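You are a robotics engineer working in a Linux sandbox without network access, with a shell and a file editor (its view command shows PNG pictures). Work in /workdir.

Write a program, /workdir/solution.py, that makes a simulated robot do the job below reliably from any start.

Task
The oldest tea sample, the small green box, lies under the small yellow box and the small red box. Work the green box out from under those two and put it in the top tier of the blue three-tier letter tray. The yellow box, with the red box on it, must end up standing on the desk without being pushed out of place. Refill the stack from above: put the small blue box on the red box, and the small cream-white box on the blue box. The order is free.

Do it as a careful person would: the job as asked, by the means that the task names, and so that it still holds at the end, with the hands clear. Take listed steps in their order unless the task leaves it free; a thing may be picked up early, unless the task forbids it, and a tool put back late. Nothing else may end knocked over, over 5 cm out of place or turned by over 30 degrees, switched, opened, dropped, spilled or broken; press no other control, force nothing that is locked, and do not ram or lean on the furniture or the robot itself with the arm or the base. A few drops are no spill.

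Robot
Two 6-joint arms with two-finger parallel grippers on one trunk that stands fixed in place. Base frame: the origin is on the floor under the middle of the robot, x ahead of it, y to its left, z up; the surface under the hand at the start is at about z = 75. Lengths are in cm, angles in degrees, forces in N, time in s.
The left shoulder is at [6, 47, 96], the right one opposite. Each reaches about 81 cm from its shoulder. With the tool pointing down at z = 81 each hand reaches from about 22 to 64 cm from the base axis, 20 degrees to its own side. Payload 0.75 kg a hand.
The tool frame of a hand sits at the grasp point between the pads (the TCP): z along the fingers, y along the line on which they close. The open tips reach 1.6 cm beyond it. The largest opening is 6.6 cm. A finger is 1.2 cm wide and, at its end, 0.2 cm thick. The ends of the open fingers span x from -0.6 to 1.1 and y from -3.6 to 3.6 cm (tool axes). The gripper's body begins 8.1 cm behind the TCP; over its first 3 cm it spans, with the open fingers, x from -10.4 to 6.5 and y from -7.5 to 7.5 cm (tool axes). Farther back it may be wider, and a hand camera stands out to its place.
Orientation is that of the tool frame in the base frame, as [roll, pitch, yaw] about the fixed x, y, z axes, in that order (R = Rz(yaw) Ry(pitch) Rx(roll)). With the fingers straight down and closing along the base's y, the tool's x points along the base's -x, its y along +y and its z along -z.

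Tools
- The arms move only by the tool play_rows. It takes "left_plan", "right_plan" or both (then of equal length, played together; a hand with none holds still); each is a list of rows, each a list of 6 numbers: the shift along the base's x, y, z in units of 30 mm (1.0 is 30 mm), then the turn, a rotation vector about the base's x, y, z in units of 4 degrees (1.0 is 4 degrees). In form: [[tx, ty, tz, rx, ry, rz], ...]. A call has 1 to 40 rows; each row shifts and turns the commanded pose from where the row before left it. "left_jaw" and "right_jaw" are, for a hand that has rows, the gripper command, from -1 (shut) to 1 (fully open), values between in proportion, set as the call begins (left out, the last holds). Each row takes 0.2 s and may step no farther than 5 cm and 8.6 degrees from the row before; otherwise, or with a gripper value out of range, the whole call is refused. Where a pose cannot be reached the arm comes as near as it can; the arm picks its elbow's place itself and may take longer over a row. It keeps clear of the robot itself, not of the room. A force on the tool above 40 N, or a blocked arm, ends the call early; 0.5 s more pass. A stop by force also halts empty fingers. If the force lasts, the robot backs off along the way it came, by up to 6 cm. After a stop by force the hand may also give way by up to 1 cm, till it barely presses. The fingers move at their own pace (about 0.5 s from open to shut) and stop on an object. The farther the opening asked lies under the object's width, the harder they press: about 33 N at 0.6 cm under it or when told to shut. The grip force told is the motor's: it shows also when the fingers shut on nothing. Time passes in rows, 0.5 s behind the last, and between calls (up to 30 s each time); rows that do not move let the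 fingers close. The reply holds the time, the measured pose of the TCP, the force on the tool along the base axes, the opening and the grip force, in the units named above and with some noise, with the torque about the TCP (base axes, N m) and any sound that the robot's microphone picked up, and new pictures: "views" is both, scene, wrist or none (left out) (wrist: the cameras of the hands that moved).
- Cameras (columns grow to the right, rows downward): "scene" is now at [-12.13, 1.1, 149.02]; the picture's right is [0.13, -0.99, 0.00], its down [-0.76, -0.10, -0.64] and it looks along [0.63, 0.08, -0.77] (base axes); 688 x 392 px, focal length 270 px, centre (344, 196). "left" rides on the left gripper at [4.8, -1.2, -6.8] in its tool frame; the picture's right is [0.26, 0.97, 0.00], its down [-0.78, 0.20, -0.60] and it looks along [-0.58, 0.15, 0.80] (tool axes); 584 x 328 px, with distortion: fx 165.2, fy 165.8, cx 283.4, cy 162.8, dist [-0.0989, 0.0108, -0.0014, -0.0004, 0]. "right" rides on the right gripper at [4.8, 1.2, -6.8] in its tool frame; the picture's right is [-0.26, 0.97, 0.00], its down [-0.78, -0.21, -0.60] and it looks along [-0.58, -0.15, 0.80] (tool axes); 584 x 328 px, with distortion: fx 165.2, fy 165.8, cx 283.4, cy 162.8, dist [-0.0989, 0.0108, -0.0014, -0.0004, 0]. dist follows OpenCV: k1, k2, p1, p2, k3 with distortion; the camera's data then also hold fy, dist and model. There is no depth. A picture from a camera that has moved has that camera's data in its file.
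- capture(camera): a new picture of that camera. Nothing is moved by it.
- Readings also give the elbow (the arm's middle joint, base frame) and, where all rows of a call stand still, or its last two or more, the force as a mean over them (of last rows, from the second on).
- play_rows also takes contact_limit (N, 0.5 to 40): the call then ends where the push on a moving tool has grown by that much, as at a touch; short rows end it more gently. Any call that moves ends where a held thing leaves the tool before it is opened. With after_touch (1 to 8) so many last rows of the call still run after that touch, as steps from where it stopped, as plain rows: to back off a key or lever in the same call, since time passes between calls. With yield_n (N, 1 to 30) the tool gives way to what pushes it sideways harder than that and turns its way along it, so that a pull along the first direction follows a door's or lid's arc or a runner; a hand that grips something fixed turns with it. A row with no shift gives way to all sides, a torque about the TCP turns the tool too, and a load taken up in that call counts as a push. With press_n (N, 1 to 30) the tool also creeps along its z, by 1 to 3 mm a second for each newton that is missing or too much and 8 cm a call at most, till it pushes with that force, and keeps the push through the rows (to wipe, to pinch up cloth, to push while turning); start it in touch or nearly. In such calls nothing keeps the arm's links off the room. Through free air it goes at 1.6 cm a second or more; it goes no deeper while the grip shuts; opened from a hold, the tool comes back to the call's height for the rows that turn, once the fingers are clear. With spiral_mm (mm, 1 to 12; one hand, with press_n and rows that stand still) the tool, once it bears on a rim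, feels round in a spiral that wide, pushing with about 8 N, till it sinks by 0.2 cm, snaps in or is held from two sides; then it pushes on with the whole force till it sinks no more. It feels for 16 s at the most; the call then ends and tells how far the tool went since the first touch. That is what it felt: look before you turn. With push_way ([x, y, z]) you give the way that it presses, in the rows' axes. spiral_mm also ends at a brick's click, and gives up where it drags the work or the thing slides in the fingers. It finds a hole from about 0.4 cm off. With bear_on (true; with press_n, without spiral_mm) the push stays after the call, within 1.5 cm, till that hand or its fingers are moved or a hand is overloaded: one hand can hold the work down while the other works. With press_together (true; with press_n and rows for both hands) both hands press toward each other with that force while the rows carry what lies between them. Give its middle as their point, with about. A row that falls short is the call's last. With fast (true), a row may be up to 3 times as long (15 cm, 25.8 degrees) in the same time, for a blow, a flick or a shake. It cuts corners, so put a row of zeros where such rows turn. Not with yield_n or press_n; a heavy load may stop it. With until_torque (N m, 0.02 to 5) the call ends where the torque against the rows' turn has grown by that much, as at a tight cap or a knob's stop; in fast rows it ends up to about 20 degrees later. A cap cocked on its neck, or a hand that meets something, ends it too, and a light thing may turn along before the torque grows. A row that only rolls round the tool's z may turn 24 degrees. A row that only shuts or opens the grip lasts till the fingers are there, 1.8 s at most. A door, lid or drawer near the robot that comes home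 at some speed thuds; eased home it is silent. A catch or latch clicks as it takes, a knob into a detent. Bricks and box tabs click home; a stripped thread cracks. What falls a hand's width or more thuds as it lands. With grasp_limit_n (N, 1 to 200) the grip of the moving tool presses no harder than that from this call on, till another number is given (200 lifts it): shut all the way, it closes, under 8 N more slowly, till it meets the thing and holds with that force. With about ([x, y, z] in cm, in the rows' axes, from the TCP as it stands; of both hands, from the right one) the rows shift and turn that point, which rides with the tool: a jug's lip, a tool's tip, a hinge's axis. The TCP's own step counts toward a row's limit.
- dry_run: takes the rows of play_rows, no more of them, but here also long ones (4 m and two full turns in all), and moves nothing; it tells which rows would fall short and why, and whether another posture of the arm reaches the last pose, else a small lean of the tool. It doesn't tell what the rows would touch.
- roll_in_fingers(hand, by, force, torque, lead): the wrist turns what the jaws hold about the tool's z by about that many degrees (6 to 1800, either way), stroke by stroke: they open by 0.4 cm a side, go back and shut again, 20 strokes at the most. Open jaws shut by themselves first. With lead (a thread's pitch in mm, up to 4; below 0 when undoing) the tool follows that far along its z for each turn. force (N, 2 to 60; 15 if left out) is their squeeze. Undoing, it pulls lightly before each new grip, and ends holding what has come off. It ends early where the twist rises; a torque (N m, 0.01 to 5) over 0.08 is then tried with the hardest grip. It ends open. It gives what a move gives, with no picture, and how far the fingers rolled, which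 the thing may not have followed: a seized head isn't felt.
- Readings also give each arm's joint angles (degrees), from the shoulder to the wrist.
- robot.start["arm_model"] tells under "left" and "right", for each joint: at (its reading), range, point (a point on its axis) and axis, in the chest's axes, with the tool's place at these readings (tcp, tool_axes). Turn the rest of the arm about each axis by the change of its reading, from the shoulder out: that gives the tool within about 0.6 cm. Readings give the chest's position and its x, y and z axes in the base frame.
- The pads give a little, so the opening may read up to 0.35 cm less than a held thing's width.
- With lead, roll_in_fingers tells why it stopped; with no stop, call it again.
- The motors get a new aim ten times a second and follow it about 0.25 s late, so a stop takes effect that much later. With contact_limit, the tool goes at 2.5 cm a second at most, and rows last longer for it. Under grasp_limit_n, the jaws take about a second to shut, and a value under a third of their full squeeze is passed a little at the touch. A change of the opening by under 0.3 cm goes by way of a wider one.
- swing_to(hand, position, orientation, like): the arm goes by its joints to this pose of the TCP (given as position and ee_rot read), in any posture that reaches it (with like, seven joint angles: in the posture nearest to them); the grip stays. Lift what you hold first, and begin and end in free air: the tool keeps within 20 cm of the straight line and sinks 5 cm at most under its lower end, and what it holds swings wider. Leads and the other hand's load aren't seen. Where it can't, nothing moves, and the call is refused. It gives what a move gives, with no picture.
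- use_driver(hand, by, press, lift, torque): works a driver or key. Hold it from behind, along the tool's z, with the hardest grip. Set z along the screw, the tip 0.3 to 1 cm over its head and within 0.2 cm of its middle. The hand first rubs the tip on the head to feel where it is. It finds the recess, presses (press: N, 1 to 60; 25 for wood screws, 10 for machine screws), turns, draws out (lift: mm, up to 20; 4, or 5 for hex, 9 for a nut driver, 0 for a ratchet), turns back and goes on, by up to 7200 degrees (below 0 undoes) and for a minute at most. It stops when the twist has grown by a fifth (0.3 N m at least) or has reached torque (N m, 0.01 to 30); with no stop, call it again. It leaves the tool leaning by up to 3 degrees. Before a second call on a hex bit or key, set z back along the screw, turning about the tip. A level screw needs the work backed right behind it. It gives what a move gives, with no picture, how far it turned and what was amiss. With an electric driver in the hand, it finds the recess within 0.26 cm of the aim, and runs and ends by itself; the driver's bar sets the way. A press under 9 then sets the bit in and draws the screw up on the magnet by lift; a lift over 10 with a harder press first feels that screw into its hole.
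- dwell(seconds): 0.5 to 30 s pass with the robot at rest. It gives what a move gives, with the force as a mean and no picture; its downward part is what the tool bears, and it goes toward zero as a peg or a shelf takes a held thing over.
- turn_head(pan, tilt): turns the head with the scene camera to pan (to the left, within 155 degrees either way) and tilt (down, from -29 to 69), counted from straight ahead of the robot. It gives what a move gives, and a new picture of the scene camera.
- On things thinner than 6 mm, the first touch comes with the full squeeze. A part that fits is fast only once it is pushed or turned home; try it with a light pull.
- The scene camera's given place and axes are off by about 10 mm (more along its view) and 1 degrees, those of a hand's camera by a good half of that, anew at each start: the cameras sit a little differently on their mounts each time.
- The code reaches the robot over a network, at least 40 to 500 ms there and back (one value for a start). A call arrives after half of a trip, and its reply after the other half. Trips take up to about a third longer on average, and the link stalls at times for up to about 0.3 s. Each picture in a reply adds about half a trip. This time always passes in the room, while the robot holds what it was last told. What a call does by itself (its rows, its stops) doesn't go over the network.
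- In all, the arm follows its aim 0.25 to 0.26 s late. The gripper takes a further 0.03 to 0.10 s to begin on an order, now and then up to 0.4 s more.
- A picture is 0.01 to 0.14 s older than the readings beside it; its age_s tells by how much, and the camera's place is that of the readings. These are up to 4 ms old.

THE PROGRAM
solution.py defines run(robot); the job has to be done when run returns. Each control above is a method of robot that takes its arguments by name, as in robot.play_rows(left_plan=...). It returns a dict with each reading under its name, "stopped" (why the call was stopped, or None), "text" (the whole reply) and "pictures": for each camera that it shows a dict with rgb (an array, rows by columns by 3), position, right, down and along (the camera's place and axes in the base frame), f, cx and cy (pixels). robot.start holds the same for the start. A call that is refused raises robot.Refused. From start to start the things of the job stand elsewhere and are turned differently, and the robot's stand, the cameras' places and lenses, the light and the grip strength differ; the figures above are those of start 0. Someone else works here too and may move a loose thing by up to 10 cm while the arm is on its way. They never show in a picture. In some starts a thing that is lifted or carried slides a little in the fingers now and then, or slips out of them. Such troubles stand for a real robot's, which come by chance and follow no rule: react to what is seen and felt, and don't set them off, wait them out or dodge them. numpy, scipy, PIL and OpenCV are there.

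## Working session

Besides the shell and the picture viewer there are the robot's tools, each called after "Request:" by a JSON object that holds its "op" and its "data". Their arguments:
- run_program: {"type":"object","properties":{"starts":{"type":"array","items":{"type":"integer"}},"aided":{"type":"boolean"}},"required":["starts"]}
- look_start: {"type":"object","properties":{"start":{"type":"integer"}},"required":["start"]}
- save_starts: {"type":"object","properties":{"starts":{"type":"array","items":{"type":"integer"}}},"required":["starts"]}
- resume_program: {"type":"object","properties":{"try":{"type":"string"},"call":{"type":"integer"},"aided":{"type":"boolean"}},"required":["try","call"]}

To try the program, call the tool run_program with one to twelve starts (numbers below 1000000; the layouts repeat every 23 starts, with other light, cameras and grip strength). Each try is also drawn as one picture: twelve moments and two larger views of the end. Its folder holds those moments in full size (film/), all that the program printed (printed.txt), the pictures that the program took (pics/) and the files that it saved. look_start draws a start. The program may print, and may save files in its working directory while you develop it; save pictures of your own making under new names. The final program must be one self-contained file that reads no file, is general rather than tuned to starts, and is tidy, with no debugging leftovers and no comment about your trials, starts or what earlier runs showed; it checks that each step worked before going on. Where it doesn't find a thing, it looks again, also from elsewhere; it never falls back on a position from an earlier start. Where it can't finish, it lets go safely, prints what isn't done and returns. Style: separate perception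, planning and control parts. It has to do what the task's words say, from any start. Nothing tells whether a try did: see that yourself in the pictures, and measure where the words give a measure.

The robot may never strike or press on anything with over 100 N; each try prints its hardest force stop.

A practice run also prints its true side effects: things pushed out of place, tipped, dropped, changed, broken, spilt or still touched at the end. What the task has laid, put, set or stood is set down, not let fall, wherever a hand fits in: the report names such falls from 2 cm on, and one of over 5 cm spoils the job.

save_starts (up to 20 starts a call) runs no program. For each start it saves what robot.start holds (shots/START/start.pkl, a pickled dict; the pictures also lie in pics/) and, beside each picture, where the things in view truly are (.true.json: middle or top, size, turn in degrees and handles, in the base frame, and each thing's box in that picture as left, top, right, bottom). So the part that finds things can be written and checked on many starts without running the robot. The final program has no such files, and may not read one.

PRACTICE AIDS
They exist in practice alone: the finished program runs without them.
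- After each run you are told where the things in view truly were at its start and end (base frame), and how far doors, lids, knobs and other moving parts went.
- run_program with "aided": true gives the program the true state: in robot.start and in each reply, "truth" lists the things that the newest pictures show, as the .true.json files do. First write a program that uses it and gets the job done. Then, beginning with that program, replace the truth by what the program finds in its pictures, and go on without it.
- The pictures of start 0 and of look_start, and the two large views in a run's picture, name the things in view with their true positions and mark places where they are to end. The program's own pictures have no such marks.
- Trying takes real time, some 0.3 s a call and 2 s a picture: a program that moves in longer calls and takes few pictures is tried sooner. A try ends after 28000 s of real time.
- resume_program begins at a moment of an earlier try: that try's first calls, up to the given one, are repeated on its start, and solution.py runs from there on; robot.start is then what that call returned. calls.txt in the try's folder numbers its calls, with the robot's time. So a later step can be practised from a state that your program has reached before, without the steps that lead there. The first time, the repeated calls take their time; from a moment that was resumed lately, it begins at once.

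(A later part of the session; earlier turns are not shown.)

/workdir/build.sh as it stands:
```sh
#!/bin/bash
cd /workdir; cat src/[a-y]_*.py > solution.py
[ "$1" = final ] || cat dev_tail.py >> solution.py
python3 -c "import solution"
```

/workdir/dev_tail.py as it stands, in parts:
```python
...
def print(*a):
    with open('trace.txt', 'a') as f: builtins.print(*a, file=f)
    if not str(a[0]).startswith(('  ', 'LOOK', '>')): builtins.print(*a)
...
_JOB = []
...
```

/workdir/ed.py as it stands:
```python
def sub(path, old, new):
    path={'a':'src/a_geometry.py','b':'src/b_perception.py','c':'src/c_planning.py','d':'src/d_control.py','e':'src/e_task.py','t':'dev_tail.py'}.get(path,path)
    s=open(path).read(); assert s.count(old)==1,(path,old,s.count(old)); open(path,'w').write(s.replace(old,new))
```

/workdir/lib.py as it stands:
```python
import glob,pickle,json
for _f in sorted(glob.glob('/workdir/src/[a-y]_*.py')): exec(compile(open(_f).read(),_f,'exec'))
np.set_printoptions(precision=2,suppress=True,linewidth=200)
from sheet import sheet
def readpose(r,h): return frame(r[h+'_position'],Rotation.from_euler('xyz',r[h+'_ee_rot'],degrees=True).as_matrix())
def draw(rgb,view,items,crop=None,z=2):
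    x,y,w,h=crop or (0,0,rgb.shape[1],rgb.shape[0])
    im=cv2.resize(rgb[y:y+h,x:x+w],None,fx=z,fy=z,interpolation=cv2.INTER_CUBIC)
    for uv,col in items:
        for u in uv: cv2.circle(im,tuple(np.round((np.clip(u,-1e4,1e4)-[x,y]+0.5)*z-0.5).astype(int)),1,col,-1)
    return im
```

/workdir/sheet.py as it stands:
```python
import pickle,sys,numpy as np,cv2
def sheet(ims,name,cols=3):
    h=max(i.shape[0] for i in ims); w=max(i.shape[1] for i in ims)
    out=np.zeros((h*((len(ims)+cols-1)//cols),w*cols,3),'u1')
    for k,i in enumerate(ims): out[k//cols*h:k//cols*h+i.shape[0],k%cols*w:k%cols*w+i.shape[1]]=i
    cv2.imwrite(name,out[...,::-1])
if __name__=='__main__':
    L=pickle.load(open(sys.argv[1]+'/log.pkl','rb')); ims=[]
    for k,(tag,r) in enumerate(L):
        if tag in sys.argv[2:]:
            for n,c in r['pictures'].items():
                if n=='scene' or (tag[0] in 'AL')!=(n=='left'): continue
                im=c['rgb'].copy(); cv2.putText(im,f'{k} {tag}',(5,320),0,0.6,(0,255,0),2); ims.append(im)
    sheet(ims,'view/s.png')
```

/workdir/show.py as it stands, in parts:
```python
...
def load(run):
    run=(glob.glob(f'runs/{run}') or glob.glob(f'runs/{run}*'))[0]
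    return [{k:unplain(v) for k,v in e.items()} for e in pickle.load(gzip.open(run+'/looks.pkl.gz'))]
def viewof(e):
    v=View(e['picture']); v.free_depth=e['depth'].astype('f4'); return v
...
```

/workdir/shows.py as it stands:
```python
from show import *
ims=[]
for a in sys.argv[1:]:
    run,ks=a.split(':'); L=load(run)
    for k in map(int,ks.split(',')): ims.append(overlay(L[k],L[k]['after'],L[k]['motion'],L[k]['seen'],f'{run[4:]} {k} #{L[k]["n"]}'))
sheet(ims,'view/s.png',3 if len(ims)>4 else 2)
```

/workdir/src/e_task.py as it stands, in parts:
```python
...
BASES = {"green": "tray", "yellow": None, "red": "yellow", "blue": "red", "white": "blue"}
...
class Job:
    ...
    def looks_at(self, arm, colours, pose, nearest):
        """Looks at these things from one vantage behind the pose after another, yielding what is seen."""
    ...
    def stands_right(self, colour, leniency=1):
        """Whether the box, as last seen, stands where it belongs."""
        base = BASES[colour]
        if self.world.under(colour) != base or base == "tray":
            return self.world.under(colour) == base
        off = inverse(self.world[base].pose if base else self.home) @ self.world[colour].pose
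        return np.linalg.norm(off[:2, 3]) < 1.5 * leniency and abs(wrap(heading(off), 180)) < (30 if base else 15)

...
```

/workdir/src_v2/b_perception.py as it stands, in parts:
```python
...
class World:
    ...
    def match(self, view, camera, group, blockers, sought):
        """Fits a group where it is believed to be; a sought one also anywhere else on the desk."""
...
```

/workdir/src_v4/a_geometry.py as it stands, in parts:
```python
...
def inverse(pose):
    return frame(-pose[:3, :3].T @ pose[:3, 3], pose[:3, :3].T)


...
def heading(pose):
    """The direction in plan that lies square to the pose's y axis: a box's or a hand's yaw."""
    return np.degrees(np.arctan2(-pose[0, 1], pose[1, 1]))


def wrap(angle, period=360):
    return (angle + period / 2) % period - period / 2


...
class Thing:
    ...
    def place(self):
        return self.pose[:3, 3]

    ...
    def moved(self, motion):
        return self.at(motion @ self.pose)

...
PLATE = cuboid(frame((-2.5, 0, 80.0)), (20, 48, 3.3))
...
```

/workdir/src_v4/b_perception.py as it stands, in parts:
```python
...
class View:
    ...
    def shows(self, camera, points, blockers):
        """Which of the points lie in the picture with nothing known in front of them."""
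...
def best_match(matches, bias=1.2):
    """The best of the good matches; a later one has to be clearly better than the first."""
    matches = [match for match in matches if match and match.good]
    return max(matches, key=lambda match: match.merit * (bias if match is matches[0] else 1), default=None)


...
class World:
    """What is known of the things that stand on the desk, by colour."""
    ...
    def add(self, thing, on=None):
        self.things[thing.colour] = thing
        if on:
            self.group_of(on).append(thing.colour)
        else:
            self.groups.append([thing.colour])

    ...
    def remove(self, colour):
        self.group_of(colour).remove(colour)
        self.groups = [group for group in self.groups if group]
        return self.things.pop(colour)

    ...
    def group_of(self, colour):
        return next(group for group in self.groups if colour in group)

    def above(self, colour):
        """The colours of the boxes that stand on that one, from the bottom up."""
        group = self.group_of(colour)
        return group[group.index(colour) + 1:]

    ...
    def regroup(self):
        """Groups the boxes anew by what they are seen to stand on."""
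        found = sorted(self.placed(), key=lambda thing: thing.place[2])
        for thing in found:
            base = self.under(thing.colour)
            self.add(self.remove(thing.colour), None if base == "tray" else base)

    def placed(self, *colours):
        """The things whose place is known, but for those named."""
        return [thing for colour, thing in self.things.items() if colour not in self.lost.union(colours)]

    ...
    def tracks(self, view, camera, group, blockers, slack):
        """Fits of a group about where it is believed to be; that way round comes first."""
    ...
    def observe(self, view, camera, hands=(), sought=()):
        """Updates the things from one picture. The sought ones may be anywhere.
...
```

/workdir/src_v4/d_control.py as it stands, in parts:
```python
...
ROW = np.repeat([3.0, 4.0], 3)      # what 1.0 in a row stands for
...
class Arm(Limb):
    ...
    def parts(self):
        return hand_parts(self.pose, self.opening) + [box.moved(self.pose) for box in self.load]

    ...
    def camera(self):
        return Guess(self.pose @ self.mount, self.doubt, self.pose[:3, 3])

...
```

```bash
cd /workdir && cat > t_sep.py <<'E'
from show import *
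import re
for run in sorted(glob.glob(sys.argv[1])):
    L=load(run[5:]); T=open(run+'/trace.txt').read()
    seg=T.split('> inspect left yellow')[1].split('\n> ')[0]
    for k in map(int,re.findall(r'LOOK (\d+)',seg)):
        e=L[k]; W=copy.deepcopy(e['before']); h=W['yellow'].place.copy()
        for c in ('yellow','red'): W.add(W.remove(c))
        W.things['yellow'].doubt=W.things['red'].doubt=(0.5,3)
        seen,m,d=W.observe(viewof(e),e['camera'],e['blockers'])
        print(run[5:],k,'rigid',(e['after']['yellow'].place-h)[:2] if 'yellow' in e['seen'] else None,*['%s s%.2f n%d %s %.0f'%(c,seen[c].support,seen[c].seen,(W[c].place-h)[:2],heading(W[c].pose)) if c in seen else c+' unseen' for c in ('yellow','red')],'cam',d[:3])
E
python3 t_sep.py 'runs/014*'; grep -n "^> " runs/013_start28/trace.txt | head -20
```

```text
014_start24 19 rigid None yellow unseen red s0.97 n27 [ 0.99 -0.45] 1 cam [0.22 0.26 0.11]
014_start24 20 rigid [ 0.85 -0.41] yellow s0.58 n14 [-0.25 -0.3 ] 4 red s0.91 n30 [ 0.99 -0.31] 0 cam [0.16 0.23 0.05]
014_start29 11 rigid [ 0.21 -0.41] yellow s0.61 n20 [ 0.1  -0.35] -3 red s0.79 n29 [ 0.57 -0.33] -3 cam [0.18 0.23 0.05]
014_start35 10 rigid [ 0.04 -0.22] yellow s0.81 n21 [-0.04 -0.17] -1 red s1.00 n31 [ 0.12 -0.16] -2 cam [0.15 0.21 0.06]
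014_start36 10 rigid [ 0.38 -0.48] yellow s0.81 n25 [ 0.43 -0.55] 2 red s0.72 n29 [ 0.54 -0.55] 1 cam [0.2  0.34 0.07]
1:> work
2:> calibrate left
3:> calibrate right
4:> survey green yellow red blue white tray
10:> extract
13:> take left yellow Grasp(flip=0, tilt=-10, back=-1.8, up=1.7, lean=0) 
14:> line_up left yellow Grasp(flip=0, tilt=-10, back=-1.8, up=1.7, lean=0) 
35:> take right green Grasp(flip=0, tilt=50, back=2.6, up=1.75, lean=8) 
36:> line_up right green Grasp(flip=0, tilt=50, back=2.6, up=1.75, lean=8) 
60:> lower left 
71:> put right 
84:> lower right 
94:> transfer blue 
95:> shove blue 
106:> transfer blue 
109:> take left blue Grasp(flip=180, tilt=50, back=2.2, up=0.7, lean=25.0) 
110:> line_up left blue Grasp(flip=180, tilt=50, back=2.2, up=0.7, lean=25.0) 
123:> put left 
133:> lower left 
142:> transfer white 
```

```bash
cd /workdir && python3 - <<'E'
from ed import sub
sub('b','''    def observe(self, view''','''    def fit_singly(self, view, camera, colours, hands):
        """Updates each of these boxes apart from its group, where enough of it shows."""
        for colour in colours:
            if match := best_match(self.tracks(view, camera, [colour], [PLATE, *self.placed(colour), *hands], 1.5)):
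                self.things[colour] = self[colour].moved(match.motion)

    def observe(self, view''')
sub('e','''        """Makes sure that a box which was just set down stands where it belongs."""
        base = BASES[colour]
        wanted = {colour, *self.world.above(colour)} | ({base} - {None, "tray"})
        for seen in self.looks_at(arm, wanted, arm.pose, 4):
            if wanted <= seen and self.stands_right(colour):
                self.world.regroup()
                self.done.add(colour)
                return
        self.world.lost |= {colour, *self.world.above(colour)}
        raise''','''        """Makes sure that a box which was just set down, and any on it, stands where it belongs."""
        world = self.world
        pile = [colour] + world.above(colour)
        wanted = {*pile, BASES[colour]} - {None, "tray"}
        for seen in self.looks_at(arm, wanted, arm.pose, 4):
            if wanted <= seen:
                world.fit_singly(arm.view, arm.camera(), pile, arm.partner.parts())
                world.regroup()
                self.done.update(filter(self.stands_right, pile))
                if self.done.issuperset(pile):
                    return
        world.lost.update(world.group_of(colour))
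        raise''')
sub('e','''        self.done.discard(colour)
''','''        self.done.difference_update(pile)
''')
sub('e','''        self.done -= {colour for colour in world.things if colour in BASES and not self.stands_right(colour, 2)}
''','''        self.done = {colour for colour in BASES.keys() & world.things.keys()
                     if self.stands_right(colour, 2 if colour in self.done else 1)}
''')
sub('e','''        self.done = {"red"}     #''','''        self.done = set()       #''')
sub('e','''< 1.5 * leniency and abs(wrap(heading(off), 180)) < (30 if base else 15)''','''< distance * leniency and abs(wrap(heading(off), 180)) < angle''')
sub('e','''        off = inverse(self.world[base].pose if base''','''        distance, angle = TOLERANCES[colour]
        off = inverse(self.world[base].pose if base''')
sub('e','''PARKED = {''','''# How far a box of the stack may stand off its place, and be turned.
TOLERANCES = {"yellow": (1.1, 12), "red": (0.8, 12), "blue": (1.5, 30), "white": (1.5, 30)}
PARKED = {''')
sub('e','''set(world.above("yellow")) <= {"red"}:''','''set(world.above("yellow")) <= {"red"} & self.done:''')
sub('t','''_refit = refit_load''','''_singly = World.fit_singly
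def _singly2(self, view, camera, colours, hands):
    _singly(self, view, camera, colours, hands)
    if 'yellow' in colours: builtins.print('pair', *[(self[c].place - _JOB[0].home[:3, 3])[:2] for c in colours])
    print('   singly', *[(c, self[c].place[:2], round(heading(self[c].pose))) for c in colours])
World.fit_singly = _singly2
_refit = refit_load''')
E
./build.sh
```

```text
(no output)
```

Request:
{"op": "run_program", "data": {"starts": [24,29,37,38]}}

```text
start 24: the program ran to its end; ended at 417 s after 195 calls; force stops 0; side effects: none; picture: runs/015_start24/film.png
truly, at the start (base frame, cm): tea sample box middle [32.0, 5.8, 77.2], turned -90.0 degrees; out-tray stack upper tier top [65.0, 2.5, 97.0], turned -90.0 degrees; tea sample box middle [40.9, -6.6, 77.2], turned 52.0 degrees; tea sample box middle [32.0, 5.8, 86.2], turned -90.0 degrees; tea sample box middle [24.1, -8.7, 77.2], turned -69.0 degrees; tea sample box middle [32.0, 5.8, 81.7], turned -90.0 degrees; tied bundle of flat boxes middle [42.5, 36.0, 82.5], turned -86.0 degrees; flat gift box middle [43.4, 34.5, 77.8], turned -94.0 degrees; flat gift box middle [42.4, 35.3, 76.2], turned -90.0 degrees; flat gift box middle [43.4, 36.1, 77.0], turned -87.0 degrees
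truly, at the end (base frame, cm): tea sample box middle [61.7, -3.6, 99.2], turned -61.0 degrees; out-tray stack upper tier top [65.0, 2.5, 97.0], turned -90.0 degrees; tea sample box middle [32.2, 6.0, 86.2], turned 92.0 degrees; tea sample box middle [32.2, 5.7, 81.7], turned -89.0 degrees; tea sample box middle [32.4, 5.9, 90.7], turned 91.0 degrees; tied bundle of flat boxes middle [42.5, 36.0, 82.5], turned -86.0 degrees; flat gift box middle [43.4, 34.5, 77.8], turned -94.0 degrees; flat gift box middle [43.4, 36.1, 77.0], turned -87.0 degrees; flat gift box middle [42.4, 35.3, 76.2], turned -90.0 degrees; flat gift box middle [42.5, 35.6, 75.4], turned -90.0 degrees; tea sample box middle [32.2, 5.7, 77.2], turned -89.0 degrees
pair [ 0.04 -0.14] [ 0.07 -0.12]
the place for the blue box is not seen where it was
not found: green

start 29: the program ran to its end; ended at 418 s after 156 calls; force stops 0; side effects: none; picture: runs/015_start29/film.png
truly, at the start (base frame, cm): tea sample box middle [32.0, 5.8, 77.2], turned -90.0 degrees; out-tray stack upper tier top [65.0, 2.5, 97.0], turned -90.0 degrees; tea sample box middle [36.7, -9.2, 77.2], turned -76.0 degrees; tea sample box middle [32.0, 5.8, 86.2], turned -90.0 degrees; tea sample box middle [25.9, -14.0, 77.2], turned 126.0 degrees; tea sample box middle [32.0, 5.8, 81.7], turned -90.0 degrees; tied bundle of flat boxes middle [42.5, 36.0, 82.5], turned -86.0 degrees; flat gift box middle [43.4, 34.5, 77.8], turned -94.0 degrees; red ledger middle [65.0, 3.0, 87.4], turned -90.0 degrees; flat gift box middle [42.4, 35.3, 76.2], turned -90.0 degrees; flat gift box middle [43.4, 36.1, 77.0], turned -87.0 degrees; out-tray stack middle [65.0, 2.5, 88.3], turned -90.0 degrees
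truly, at the end (base frame, cm): tea sample box middle [61.4, -3.7, 99.2], turned -60.0 degrees; out-tray stack upper tier top [65.0, 2.5, 97.0], turned -90.0 degrees; tea sample box middle [32.8, 5.5, 86.2], turned 89.0 degrees; tea sample box middle [32.6, 5.4, 81.7], turned -89.0 degrees; tea sample box middle [32.7, 4.8, 90.7], turned -92.0 degrees; tied bundle of flat boxes middle [42.5, 36.0, 82.5], turned -86.0 degrees; flat gift box middle [43.4, 34.5, 77.8], turned -94.0 degrees; flat gift box middle [43.4, 36.1, 77.0], turned -87.0 degrees; flat gift box middle [42.4, 35.3, 76.2], turned -90.0 degrees; flat gift box middle [42.5, 35.6, 75.4], turned -90.0 degrees; tea sample box middle [32.5, 5.3, 77.2], turned -90.0 degrees
pair [ 0.33 -0.49] [ 0.34 -0.47]
the blue box is not seen where it was

start 37: the program ran to its end; ended at 323 s after 146 calls; force stops 0; side effects: none; picture: runs/015_start37/film.png
truly, at the start (base frame, cm): tea sample box middle [32.0, 5.8, 77.2], turned -90.0 degrees; out-tray stack upper tier top [65.0, 2.5, 97.0], turned -90.0 degrees; tea sample box middle [41.2, -13.4, 77.2], turned -99.0 degrees; tea sample box middle [32.0, 5.8, 86.2], turned -90.0 degrees; tea sample box middle [23.2, -13.4, 77.2], turned 121.0 degrees; tea sample box middle [32.0, 5.8, 81.7], turned -90.0 degrees; tied bundle of flat boxes middle [42.5, 36.0, 82.5], turned -86.0 degrees; flat gift box middle [43.4, 34.5, 77.8], turned -94.0 degrees; flat gift box middle [42.4, 35.3, 76.2], turned -90.0 degrees; flat gift box middle [43.4, 36.1, 77.0], turned -87.0 degrees; red ledger middle [65.0, 3.0, 87.4], turned -90.0 degrees
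truly, at the end (base frame, cm): tea sample box middle [60.6, -4.2, 99.2], turned -70.0 degrees; out-tray stack upper tier top [65.0, 2.5, 97.0], turned -90.0 degrees; tea sample box middle [32.1, 5.3, 86.2], turned -92.0 degrees; tea sample box middle [32.0, 5.3, 81.7], turned -90.0 degrees; tea sample box middle [32.0, 5.3, 90.7], turned -93.0 degrees; tied bundle of flat boxes middle [42.5, 36.0, 82.5], turned -86.0 degrees; flat gift box middle [43.4, 34.5, 77.8], turned -94.0 degrees; flat gift box middle [43.4, 36.1, 77.0], turned -87.0 degrees; flat gift box middle [42.4, 35.3, 76.2], turned -90.0 degrees; flat gift box middle [42.5, 35.6, 75.4], turned -90.0 degrees; tea sample box middle [31.9, 5.2, 77.2], turned -90.0 degrees
pair [-0.09 -0.29] [-0.04 -0.22]

start 38: the program ran to its end; ended at 326 s after 149 calls; force stops 0; side effects: none; picture: runs/015_start38/film.png
truly, at the start (base frame, cm): tea sample box middle [32.0, 5.8, 77.2], turned -90.0 degrees; out-tray stack upper tier top [65.0, 2.5, 97.0], turned -90.0 degrees; tea sample box middle [42.2, -5.7, 77.2], turned 171.0 degrees; tea sample box middle [32.0, 5.8, 86.2], turned -90.0 degrees; tea sample box middle [25.8, -13.1, 77.2], turned 36.0 degrees; tea sample box middle [32.0, 5.8, 81.7], turned -90.0 degrees; tied bundle of flat boxes middle [42.5, 36.0, 82.5], turned -86.0 degrees; flat gift box middle [43.4, 34.5, 77.8], turned -94.0 degrees; flat gift box middle [42.4, 35.3, 76.2], turned -90.0 degrees; flat gift box middle [43.4, 36.1, 77.0], turned -87.0 degrees; flat gift box middle [42.5, 35.6, 75.4], turned -90.0 degrees; red ledger middle [65.0, 3.0, 87.4], turned -90.0 degrees
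truly, at the end (base frame, cm): tea sample box middle [61.9, -3.5, 99.2], turned -60.0 degrees; out-tray stack upper tier top [65.0, 2.5, 97.0], turned -90.0 degrees; tea sample box middle [32.8, 5.5, 86.2], turned 89.0 degrees; tea sample box middle [32.5, 5.4, 81.7], turned -90.0 degrees; tea sample box middle [32.6, 5.5, 90.7], turned -88.0 degrees; tied bundle of flat boxes middle [42.5, 36.0, 82.5], turned -86.0 degrees; flat gift box middle [43.4, 34.5, 77.8], turned -94.0 degrees; flat gift box middle [43.4, 36.1, 77.0], turned -87.0 degrees; flat gift box middle [42.4, 35.3, 76.2], turned -90.0 degrees; flat gift box middle [42.5, 35.6, 75.4], turned -90.0 degrees; tea sample box middle [32.5, 5.3, 77.2], turned -91.0 degrees
pair [ 0.25 -0.49] [ 0.31 -0.42]
```

```bash
cd /workdir && for s in 38 29; do awk '/^> take left yellow/,/^> take right/' runs/015_start$s/trace.txt | tail -14 | cut -c1-170; awk '/^> restore/,/^> deliver/' runs/015_start$s/trace.txt | cut -c1-170; done; awk '/^> transfer blue/,0' runs/015_start24/trace.txt | grep -v "^  #" | cut -c1-200;  awk '/^> transfer blue/,/^> put/' runs/015_start29/trace.txt | grep -v "^  #" | cut -c1-200
```

```text
  #17 t49 l n4 to (32.62 5.30 89.09 az0.1 t-10.0) miss [-0.1   0.06  0.31] [-0.1  0.2  0.3] F[ 3. -3.  6.] w6.60  
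  #18 t51 l n4 to (32.61 5.29 87.21 az0.2 t-10.0) miss [-0.04  0.01 -0.11] [-0.1  0.   0.4] F[ 3. -4.  6.] w6.60  
  #19 t52 l n3 to (32.60 5.28 85.33 az0.2 t-10.0) miss [0.04 0.03 0.14] [-0.2 -0.2  0. ] F[ 3. -3.  5.] w6.60  
  #20 t54 l n4 to (32.59 5.26 83.45 az0.2 t-10.0) miss [ 0.07  0.06 -0.18] [ 0.2 -0.1 -0.2] F[-3.  5.  3.] w6.60  
  #21 jaw l 0.0 -> w5.80 moved [-0.01 -0.03 -0.04 -0.1   0.    0.02] F[ 3. -2.  5.] 14.6
  #22 t59 l n4 to (32.65 5.30 85.23 az0.1 t-9.9) miss [ 0.04 -0.12 -0.06] [-0.2 -0.1 -0.1] F[-0.  1. -9.] w5.80  
> pull
  #23 t61 l n6 to (36.45 5.31 85.23 az0.1 t-9.9) miss [-0.31 -0.06 -0.25] [ 0.3  0.1 -0. ] F[-15.  17.  -1.] w5.80  
  #24 t63 l n1 to (36.45 5.31 85.23 az0.1 t-9.9) miss [ 0.2  -0.05  0.34] [ 0.  -0.1 -0.1] F[-5.  5. -7.] w5.80  
  #25 t64 l n1 to (36.45 5.31 85.23 az0.1 t-9.9) miss [ 0.01  0.17 -0.2 ] [0.2 0.1 0.1] F[ 16. -19.  -3.] w5.80  
   held yellow [-0.06  0.03 -0.01  0.03  0.29 -0.28]
LOOK 6 #27 [-0.02 -0.01 -0.04  0.08  0.2  -0.03] tray[s0.95 n18 65.2 1.9 1] cpu 0.3
> stand_by
> take right green Grasp(flip=0, tilt=50, back=2.5, up=1.7, lean=4)
> restore
   held yellow [ 0.01  0.01  0.01 -0.11  0.06 -0.08]
LOOK 11 #56 [-0.07  0.08 -0.03 -0.    0.11  0.23] tray[s0.95 n18 65.0 2.1 -179] cpu 0.3
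  #57 t122 l n7 to (32.59 5.26 81.73 az-0.3 t-9.6) miss [0.01 0.3  0.11] [ 0.5  0.3 -0.2] F[ 14. -17.  -5.] w5.80  
  #58 t124 l n1 to (32.59 5.26 81.73 az-0.3 t-9.6) miss [-0.05 -0.08  0.03] [-0.   0.2 -0.1] F[-8. 12.  2.] w5.80  
> lower left  
  #59 t126 l n2 to (32.56 5.22 80.75 az-0.3 t-9.6) miss [-0.03 -0.14  0.  ] [-0.1 -0.2  0.1] F[ 3. -4.  5.] w5.80  
  #60 t127 l n2 to (32.59 5.26 79.73 az-0.3 t-9.6) miss [-0.11 -0.04  0.02] [-0.  -0.1 -0.2] F[ 3. -5.  5.] w5.80  
  #61 t129 l n4 to (32.59 5.26 78.33 az-0.3 t-9.6) miss [0.06 0.03 0.35] [-0.   0.2  0.3] F[-1.  0. 10.] w5.83  
  #63 jaw l 6.6 -> w6.60 moved [ 0.04 -0.05  0.05 -0.1  -0.1   0.02] F[-7.  8. -1.] 0.1
> withdraw left
  #64 t134 l n4 to (32.76 4.71 82.60 az0.1 t-9.0) miss [0.09 0.22 0.1 ] [ 0.1 -0.  -0. ] F[-1.  2. -9.] w6.60  
  #65 t136 l n4 to (32.55 4.93 86.20 az0.1 t-9.0) miss [ 0.02  0.02 -0.32] [ 0.2  0.2 -0.1] F[ 0.  1. -9.] w6.60  
  #66 t138 l n4 to (32.27 4.95 89.38 az-0.0 t-9.2) miss [-0.09  0.09 -0.33] [0.4 0.2 0. ] F[-0.  1. -9.] w6.60  
> inspect left yellow
  #67 t141 l n5 to (28.18 -0.96 89.05 az0.0 t-9.3) miss [ 0.13  0.27 -0.35] [0.6 0.2 0.3] F[ 2. -3.  6.] w6.60  
LOOK 12 #68 [ 0.01  0.01  0.08 -0.09 -0.84  0.15] tray[s1.00 n68 65.0 2.2 -179] blue[s1.00 n25 42.1 -6.2 81] white[s0.98 n49 25.8 -13.7 126] yellow[s0.73 n42 32.4 4.8 -0]
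   singly ('yellow', array([32.34,  4.81]), 0) ('red', array([32.4 ,  4.88]), 0)
> deliver right
  #18 t57 l n4 to (32.70 5.59 87.23 az-0.0 t-9.9) miss [ 0.   -0.02  0.14] [-0.2  0.1 -0.2] F[ 2. -4.  6.] w6.61  
  #19 t59 l n4 to (32.67 5.61 85.34 az-0.1 t-9.9) miss [ 0.08 -0.02  0.17] [-0.5 -0.3  0. ] F[ 3. -3.  6.] w6.61  
  #20 t62 l n4 to (32.64 5.63 83.45 az-0.2 t-10.0) miss [0.08 0.04 0.21] [-0.3 -0.2  0.2] F[ 3. -3.  6.] w6.61  
  #21 jaw l 0.0 -> w5.84 moved [-0.04  0.05 -0.19  0.2   0.1  -0.03] F[ 2. -1.  6.] 13.0
  #22 t67 l n4 to (32.67 5.72 85.47 az0.0 t-9.9) miss [ 0.18 -0.24 -0.1 ] [-0.2  0.  -0.3] F[ -0.  -0. -10.] w5.84  
  #23 t68 l n1 to (32.67 5.72 85.47 az0.0 t-9.9) miss [ 0.03  0.04 -0.31] [0.5 0.1 0.2] F[ 14. -19.  -5.] w5.84  
> pull
  #24 t71 l n6 to (36.47 5.72 85.47 az0.0 t-9.9) miss [-0.26  0.07 -0.1 ] [ 0.1  0.3 -0.2] F[-15.  18.  -0.] w5.84  
  #25 t73 l n1 to (36.47 5.72 85.47 az0.0 t-9.9) miss [-0.09 -0.03 -0.18] [ 0.2  0.3 -0. ] F[-15.  18.  -1.] w5.84  
  #26 t75 l n1 to (36.47 5.72 85.47 az0.0 t-9.9) miss [ 0.01  0.19 -0.3 ] [ 0.5  0.1 -0.1] F[ 17. -21.  -3.] w5.84  
   held yellow [-0.03  0.05 -0.02  0.12  0.69  0.23]
LOOK 6 #28 [-0.   -0.07  0.17  0.59 -0.41 -0.08] green[s0.86 n12 32.1 5.7 -0] blue[s1.00 n29 36.8 -9.6 13] cpu 0.2
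> stand_by
> take right green Grasp(flip=0, tilt=50, back=2.5, up=1.7, lean=4)
> restore
   held yellow [-0.    0.   -0.    0.05 -0.05 -0.06]
LOOK 10 #51 [-0.03  0.03  0.02  0.04 -0.04 -0.07] blue[s1.00 n32 36.8 -9.6 13] cpu 0.2
  #52 t132 l n8 to (32.62 5.66 81.96 az0.2 t-9.3) miss [ 0.18  0.07 -0.28] [0.2 0.1 0. ] F[ 14. -18.  -6.] w5.84  
  #53 t134 l n1 to (32.62 5.66 81.96 az0.2 t-9.3) miss [ 0.04  0.07 -0.21] [0.2 0.1 0. ] F[ 14. -18.  -6.] w5.84  
> lower left  
  #54 t136 l n3 to (32.62 5.66 79.96 az0.2 t-9.3) miss [-0.25  0.01 -0.01] [0.3 0.2 0.2] F[-0.  1.  4.] w5.84  
  #55 t138 l n1 to (32.62 5.66 79.96 az0.2 t-9.3) miss [-0.14 -0.1  -0.06] [-0.2 -0.1 -0.3] F[-8. 10.  2.] w5.84  
  #56 t140 l n4 to (32.62 5.66 78.56 az0.2 t-9.3) miss [ 0.08 -0.17  0.66] [-0.3 -0.2 -0.1] F[-3.  2. 10.] w5.84  
  #58 jaw l 6.6 -> w6.61 moved [ 0.07 -0.1   0.04 -0.1  -0.1   0.01] F[-5.  6. -2.] 0.0
> withdraw left
  #59 t147 l n4 to (32.80 5.10 83.03 az0.1 t-8.6) miss [ 0.1   0.08 -0.2 ] [ 0.1 -0.1 -0. ] F[-0.  2. -9.] w6.61  
  #60 t149 l n4 to (32.60 5.18 86.33 az0.1 t-8.5) miss [-0.19  0.15 -0.34] [ 0.2  0.4 -0. ] F[-0.  1. -9.] w6.61  
  #61 t151 l n4 to (32.11 5.33 89.49 az0.1 t-8.9) miss [ 0.16  0.14 -0.22] [ 0.1 -0.  -0. ] F[ 0.  1. -9.] w6.61  
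> inspect left yellow
  #62 t154 l n5 to (28.28 -0.53 89.27 az0.1 t-8.9) miss [-0.1   0.08  0.05] [0.6 0.1 0.6] F[ 2. -3.  6.] w6.61  
LOOK 11 #63 [-0.09  0.07 -0.13 -0.27  0.07  0.33] tray[s1.00 n50 65.1 2.3 -180] white[s1.00 n50 25.9 -14.2 37] yellow[s0.64 n44 32.5 5.2 0] cpu 1.1
   singly ('yellow', array([32.47,  5.22]), 0) ('red', array([32.47,  5.25]), 0)
> deliver right
> transfer blue 
> take left blue Grasp(flip=0, tilt=30, back=-1, up=0.7, lean=15.0)
LOOK 16 #85 [ 0.5   0.58 -0.2  -1.94 -1.24  2.23] tray[s1.00 n77 64.9 2.5 -0] blue[s1.00 n31 40.7 -6.6 -38] cpu 0.4
LOOK 17 #87 [-0.11  0.01 -0.04 -0.33 -0.48  0.03] tray[s0.97 n60 65.0 2.5 -0] blue[s1.00 n38 40.7 -6.6 -38] cpu 0.5
LOOK 18 #90 [ 0.02  0.01 -0.02 -0.38 -0.01 -0.2 ] tray[s0.96 n51 64.9 2.5 0] blue[s0.97 n38 40.7 -6.6 -38] cpu 0.5
> put left 
   held blue [-0.01  0.08 -0.04  0.69  0.45  0.32]
LOOK 19 #98 [-0.7  -0.01 -0.52  2.27  3.76 -0.16] tray[s1.00 n42 65.3 2.5 -0] cpu 0.3
   held blue [ 0.   -0.    0.    0.02  0.1   0.11]
LOOK 20 #100 [ 0.02 -0.01  0.11  0.34  0.37 -0.11] tray[s1.00 n47 65.2 2.5 -0] cpu 0.3
   held blue [ 0.    0.01 -0.01  0.   -0.07  0.03]
LOOK 21 #102 [-0.1   0.16  0.09  0.13 -0.25  0.7 ] tray[s0.94 n28 65.3 2.4 -0] cpu 0.3
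> TROUBLE put the place for the blue box is not seen where it was
the place for the blue box is not seen where it was
> deliver left
> put left 
   held blue [ 0.01  0.    0.   -0.19 -0.06 -0.32]
LOOK 22 #105 [ 0.4  -0.02  0.19 -3.56 -0.23 -1.12] tray[s0.92 n30 64.9 2.4 -0] cpu 0.3
   held blue [ 0.    0.   -0.    0.12  0.01 -0.01]
LOOK 23 #107 [ 0.06 -0.05 -0.23  0.05 -0.8   0.05] tray[s1.00 n32 64.9 2.4 -1] cpu 0.3
> lower left  
> search 
LOOK 24 #116 [-0.16  0.6  -1.28 -0.25 -0.1   0.14] tray[s0.97 n172 65.2 2.7 0] white[s0.97 n30 23.8 -8.6 21] yellow[s0.84 n58 32.1 5.8 1] green[s1.00 n36 62.0 -3.5 30] blue[s0.98 n40 41.4 -5.9 -18] cp
LOOK 25 #118 [-0.79  0.16  0.83  1.74  1.88  2.99] tray[s0.99 n73 65.3 2.3 0] white[s1.00 n33 24.0 -8.9 21] yellow[s0.95 n66 32.1 5.7 2] blue[s0.96 n42 41.7 -6.1 -19] cpu 1.1
> transfer blue 
> take right blue Grasp(flip=0, tilt=30, back=-1, up=0.7, lean=15.0)
LOOK 26 #121 [ 0.36 -0.38 -0.59 -2.15  1.19 -3.26] tray[s0.98 n64 64.9 2.6 0] blue[s1.00 n36 41.6 -6.1 -18] cpu 0.5
LOOK 27 #123 [ 0.02  0.    0.02 -0.17 -0.65 -0.39] tray[s0.98 n58 64.9 2.7 0] blue[s1.00 n43 41.6 -6.1 -18] cpu 0.4
LOOK 28 #126 [ 0.   -0.   -0.02 -0.25 -0.43 -0.16] tray[s0.92 n48 64.9 2.7 1] blue[s0.93 n39 41.6 -6.1 -18] cpu 0.4
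> put right 
   held blue [ 0.01 -0.04 -0.02  0.2   0.72 -0.29]
LOOK 29 #134 [-0.04  0.07  0.16  0.7   0.72  0.34] tray[s1.00 n42 65.3 2.6 1] white[s1.00 n15 23.9 -8.9 22] yellow[s1.00 n12 31.9 5.8 2] cpu 0.6
   held blue [-0.01 -0.01 -0.01 -0.14 -0.13 -0.03]
LOOK 30 #137 [ 0.01  0.   -0.04  0.15  0.57  0.13] tray[s0.96 n25 65.3 2.6 0] cpu 0.5
> lower right  
> inspect right blue
LOOK 31 #145 [ 0.   -0.06 -0.14 -0.22 -0.5   0.54] tray[s0.99 n90 64.9 2.8 1] white[s1.00 n23 23.9 -8.8 21] yellow[s0.85 n22 32.0 5.6 2] blue[s0.92 n46 32.0 5.9 2] cpu 0.7
   singly ('blue', array([32.05,  5.92]), 2)
> transfer white 
> take right white Grasp(flip=180, tilt=30, back=-1, up=0.7, lean=15.0)
LOOK 32 #149 [-0.14  0.57  1.17 -0.11  7.51  0.82] white[s1.00 n28 24.0 -9.1 20] cpu 0.3
LOOK 33 #151 [-0.67  0.04 -0.14  0.2   0.47 -0.24] white[s0.82 n30 23.3 -9.1 21] cpu 0.3
LOOK 34 #155 [-0.33  0.05 -0.05 -0.03 -0.22  0.08] white[s0.89 n34 23.0 -9.1 21] cpu 0.3
> put right 
   held white [-0.06 -0.02  0.04  0.22 -0.06 -0.1 ]
LOOK 35 #163 [ 0.78 -0.4  -0.84  3.15  7.34 -1.04] tray[s1.00 n53 64.9 2.8 1] yellow[s0.96 n23 31.7 5.8 1] cpu 0.5
   held white [ 0.   -0.   -0.    0.09 -0.06  0.02]
LOOK 36 #166 [-0.07 -0.   -0.1  -0.34  0.41 -0.15] tray[s1.00 n41 65.0 2.8 2] cpu 0.3
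> lower right  
> inspect right white
LOOK 37 #175 [ 1.87 -0.07 -0.04 -0.52 -0.54  4.8 ] tray[s0.99 n139 66.2 5.6 6] green[s1.00 n16 32.0 -15.4 25] white[s0.98 n42 33.2 6.3 6] cpu 0.9
   singly ('white', array([33.13,  6.28]), 6)
> check
> search 
LOOK 38 #177 [-0.07  1.05 -1.49 -0.2  -0.26  0.36] tray[s0.96 n169 65.4 3.5 0] yellow[s0.94 n120 32.4 6.5 2] cpu 0.9
LOOK 39 #179 [-0.24 -0.06 -0.05  0.07 -0.17 -3.25] tray[s0.97 n91 66.0 4.3 2] yellow[s0.93 n68 32.7 6.1 3] cpu 0.6
LOOK 40 #181 [0.03 0.37 0.19 3.07 0.79 1.14] tray[s0.99 n102 65.9 3.4 3] cpu 0.3
LOOK 41 #184 [-0.1   0.11  0.32 -1.89 -1.79 -1.38] tray[s0.97 n136 65.2 3.2 0] yellow[s0.82 n55 31.8 6.2 1] cpu 0.6
> TROUBLE search not found: green
not found: green
> search 
LOOK 42 #186 [-0.19  0.82 -1.47 -0.21 -0.22  0.22] tray[s0.95 n169 65.2 3.0 0] yellow[s0.94 n120 32.2 6.2 1] green[s1.00 n33 62.0 -3.1 30] cpu 1.3
LOOK 43 #188 [-0.4   0.15  0.56 -0.18  1.71  1.49] tray[s1.00 n69 65.8 2.9 1] yellow[s0.91 n100 32.9 5.8 2] cpu 1.2
LOOK 44 #190 [-0.06  0.18 -0.57  4.09 -0.68 -1.33] tray[s0.92 n139 65.9 3.0 1] yellow[s0.78 n43 32.9 5.7 2] green[s0.85 n11 62.2 -3.3 28] cpu 1.1
> check
> search 
LOOK 45 #192 [-0.08  0.49 -1.52 -0.24 -0.28  0.19] tray[s0.96 n170 65.4 2.6 0] yellow[s0.94 n120 32.4 5.8 1] green[s1.00 n32 62.2 -3.5 30] cpu 0.9
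LOOK 46 #194 [-0.89 -0.04  0.58 -1.71  2.99  1.67] tray[s0.96 n65 65.4 2.7 1] yellow[s0.91 n94 32.2 5.9 3] cpu 0.7
> transfer blue 
> take right blue Grasp(flip=0, tilt=30, back=0.5, up=1.4, lean=15.0)
LOOK 16 #85 [-0.59 -0.64  0.09 -0.23  2.43  3.65] tray[s1.00 n81 64.6 3.1 2] blue[s1.00 n46 36.8 -9.9 16] yellow[s0.64 n39 32.5 5.4 -8] cpu 0.8
LOOK 17 #87 [ 0.03  0.01 -0.07 -0.52 -0.06 -0.37] tray[s1.00 n64 64.6 3.0 2] yellow[s0.77 n20 32.2 5.4 0] cpu 0.7
> TROUBLE take the blue box is not seen where it was
the blue box is not seen where it was
> search 
LOOK 18 #89 [ 0.59 -0.41  0.77 -0.37 -0.77 -0.16] tray[s1.00 n188 65.2 2.7 0] blue[s0.97 n44 37.1 -16.1 18] white[s0.93 n41 25.7 -14.0 37] yellow[s0.78 n56 32.3 5.4 -0] green[s0.98 n38 61.7 -3.6 30] c
LOOK 19 #91 [-0.27  0.78  0.09  0.67 -0.5   0.78] tray[s0.99 n69 65.4 2.0 0] blue[s0.98 n44 37.4 -16.7 17] white[s0.98 n44 25.9 -14.6 37] yellow[s0.93 n65 32.4 4.9 1] cpu 1.1
> transfer blue 
> take right blue Grasp(flip=0, tilt=-10, back=-1, up=0.7, lean=-5.0)
LOOK 20 #94 [ 0.34  0.65 -0.02 -2.01  0.51 -0.83] tray[s0.66 n67 63.6 2.7 -176] blue[s0.97 n35 37.3 -16.6 18] yellow[s0.81 n34 32.4 4.4 -1] cpu 1.2
LOOK 21 #96 [-0.13 -0.18  0.05  1.23 -1.01  0.11] tray[s0.85 n34 64.2 2.5 2] blue[s0.97 n35 37.3 -16.6 18] yellow[s1.00 n20 32.1 4.6 1] cpu 0.8
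LOOK 22 #100 [ 0.02 -0.15 -0.03 -0.18 -0.37 -1.16] tray[s0.64 n37 63.8 3.3 -174] blue[s0.97 n35 37.4 -16.6 17] yellow[s1.00 n11 32.4 4.4 -1] cpu 1.0
> put right 
```

```bash
cd /workdir && cat > t_calls.py <<'E'
from lib import *
import sys
C=pickle.load(open(f'runs/{sys.argv[1]}/calls.pkl','rb')); h=sys.argv[2]
for n in range(int(sys.argv[3]),int(sys.argv[4])+1):
    name,kw,r=C[n]; rows=np.array(kw.get(h+'_plan',[[0]*6]))
    print(n,'sum',(rows*ROW).sum(0),'pos',np.array(r[h+'_position']),'F',np.array(r.get(h+'_mean force',r[h+'_wrist_force'])),'T',r[h+'_ft_torque'],'q',r[h+'_joint angles'],'w',r[h+'_width'])
E
python3 t_calls.py 015_start38 left 19 22;python3 t_calls.py 015_start38 left 58 64; python3 t_calls.py 015_start29 left 54 59; python3 shows.py 015_start24:19,20,21,36,37,32
```

```text
19 sum [ 0.07 -0.07 -1.63 -0.06 -0.14 -0.33] pos [32.16  5.37 85.83] F [ 3.03 -3.41  5.25] T [0.26, 0.24, -0.03] q [53.5, 35.8, 0.0, 76.6, 11.5, 71.2, 48.3] w 6.6
20 sum [-0.03 -0.07 -1.93  0.12  0.09 -0.02] pos [32.18  5.39 83.63] F [-3.31  4.64  3.18] T [-0.15, -0.08, 0.09] q [53.5, 37.9, 0.0, 77.4, 11.5, 68.8, 47.8] w 6.6
21 sum [0. 0. 0. 0. 0. 0.] pos [32.17  5.36 83.59] F [ 2.83 -2.27  4.62] T [0.15, 0.23, -0.13] q [53.6, 37.9, 0.0, 77.4, 11.5, 68.6, 47.8] w 5.8
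22 sum [ 0.49 -0.67  4.3  -2.42 -1.79  0.  ] pos [32.21  5.24 85.53] F [-0.49  1.33 -9.46] T [-0.27, -0.25, 0.03] q [53.5, 36.4, 0.0, 76.1, 11.4, 71.2, 48.2] w 5.8
58 sum [-0.1  -0.18 -1.84  0.89  0.74  0.18] pos [32.15  5.17 82.2 ] F [-8.48 12.38  2.04] T [0.24, 0.28, -0.08] q [53.8, 39.1, 0.0, 78.1, 11.5, 66.2, 46.9] w 5.8
59 sum [-0.2   0.35 -1.34  0.55  0.3   0.04] pos [32.14  5.07 81.19] F [ 2.92 -3.61  4.99] T [0.27, 0.24, 0.0] q [53.8, 40.0, 0.0, 78.5, 11.5, 64.7, 46.9] w 5.8
60 sum [ 0.1   0.12 -0.91 -0.01  0.01 -0.03] pos [32.09  5.21 80.19] F [ 2.67 -4.51  4.73] T [0.3, 0.17, -0.09] q [53.9, 40.8, 0.0, 79.2, 11.6, 63.3, 46.4] w 5.8
61 sum [ 0.1   0.05 -1.39  0.03  0.11  0.19] pos [32.26  5.28 79.12] F [-0.56  0.3  10.45] T [0.71, 0.3, -0.14] q [53.5, 42.0, 0.0, 79.2, 12.0, 62.2, 46.2] w 5.83
62 sum [ 0.57 -0.77  1.96 -2.07 -1.53  0.  ] pos [32.63  4.75 79.49] F [-6.06  7.58 -0.77] T [0.24, 0.25, -0.03] q [53.5, 42.0, 0.0, 78.4, 12.1, 61.8, 46.0] w 5.8
63 sum [0. 0. 0. 0. 0. 0.] pos [32.67  4.7  79.54] F [-6.68  8.46 -1.4 ] T [-0.15, -0.18, 0.04] q [53.5, 42.0, 0.0, 78.3, 12.1, 61.8, 46.0] w 6.6
64 sum [-0.15 -0.2   4.68 -1.07 -0.78 -0.  ] pos [32.46  4.92 83.14] F [-0.8   1.96 -8.81] T [-0.32, -0.17, 0.07] q [53.6, 38.0, 0.0, 78.0, 11.6, 66.0, 47.1] w 6.6
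54 sum [-0.4   0.43 -3.87  1.8   1.32 -0.05] pos [32.22  5.8  79.6 ] F [-0.39  0.77  4.35] T [0.33, 0.12, -0.09] q [54.5, 42.2, 0.0, 77.6, 8.3, 65.8, 49.9] w 5.84
55 sum [ 0.46 -0.31  0.28 -0.77 -0.55 -0.23] pos [32.33  5.69 79.55] F [-8.06  9.9   2.46] T [0.13, 0.11, 0.04] q [54.4, 42.2, 0.0, 77.6, 8.3, 65.3, 49.3] w 5.84
56 sum [ 0.1   0.16 -1.5   0.38  0.21  0.29] pos [32.55  5.62 78.87] F [-2.63  2.42 10.17] T [0.68, 0.32, -0.12] q [54.2, 43.1, 0.0, 77.4, 8.4, 64.4, 49.2] w 5.84
57 sum [ 0.53 -0.74  1.91 -2.   -1.44  0.  ] pos [32.88  5.34 79.14] F [-7.    9.14 -2.39] T [-0.12, 0.01, 0.06] q [54.1, 43.1, 0.0, 76.8, 8.5, 64.3, 49.0] w 5.84
58 sum [0. 0. 0. 0. 0. 0.] pos [32.95  5.24 79.18] F [-4.66  5.99 -2.26] T [-0.26, -0.24, 0.02] q [54.1, 43.1, 0.0, 76.6, 8.5, 64.2, 49.0] w 6.61
59 sum [-0.17 -0.19  4.51 -0.96 -0.68 -0.  ] pos [32.75  5.32 82.48] F [-0.21  1.79 -8.8 ] T [-0.3, -0.15, 0.05] q [54.3, 39.7, 0.0, 76.1, 8.1, 68.2, 49.9] w 6.61
```

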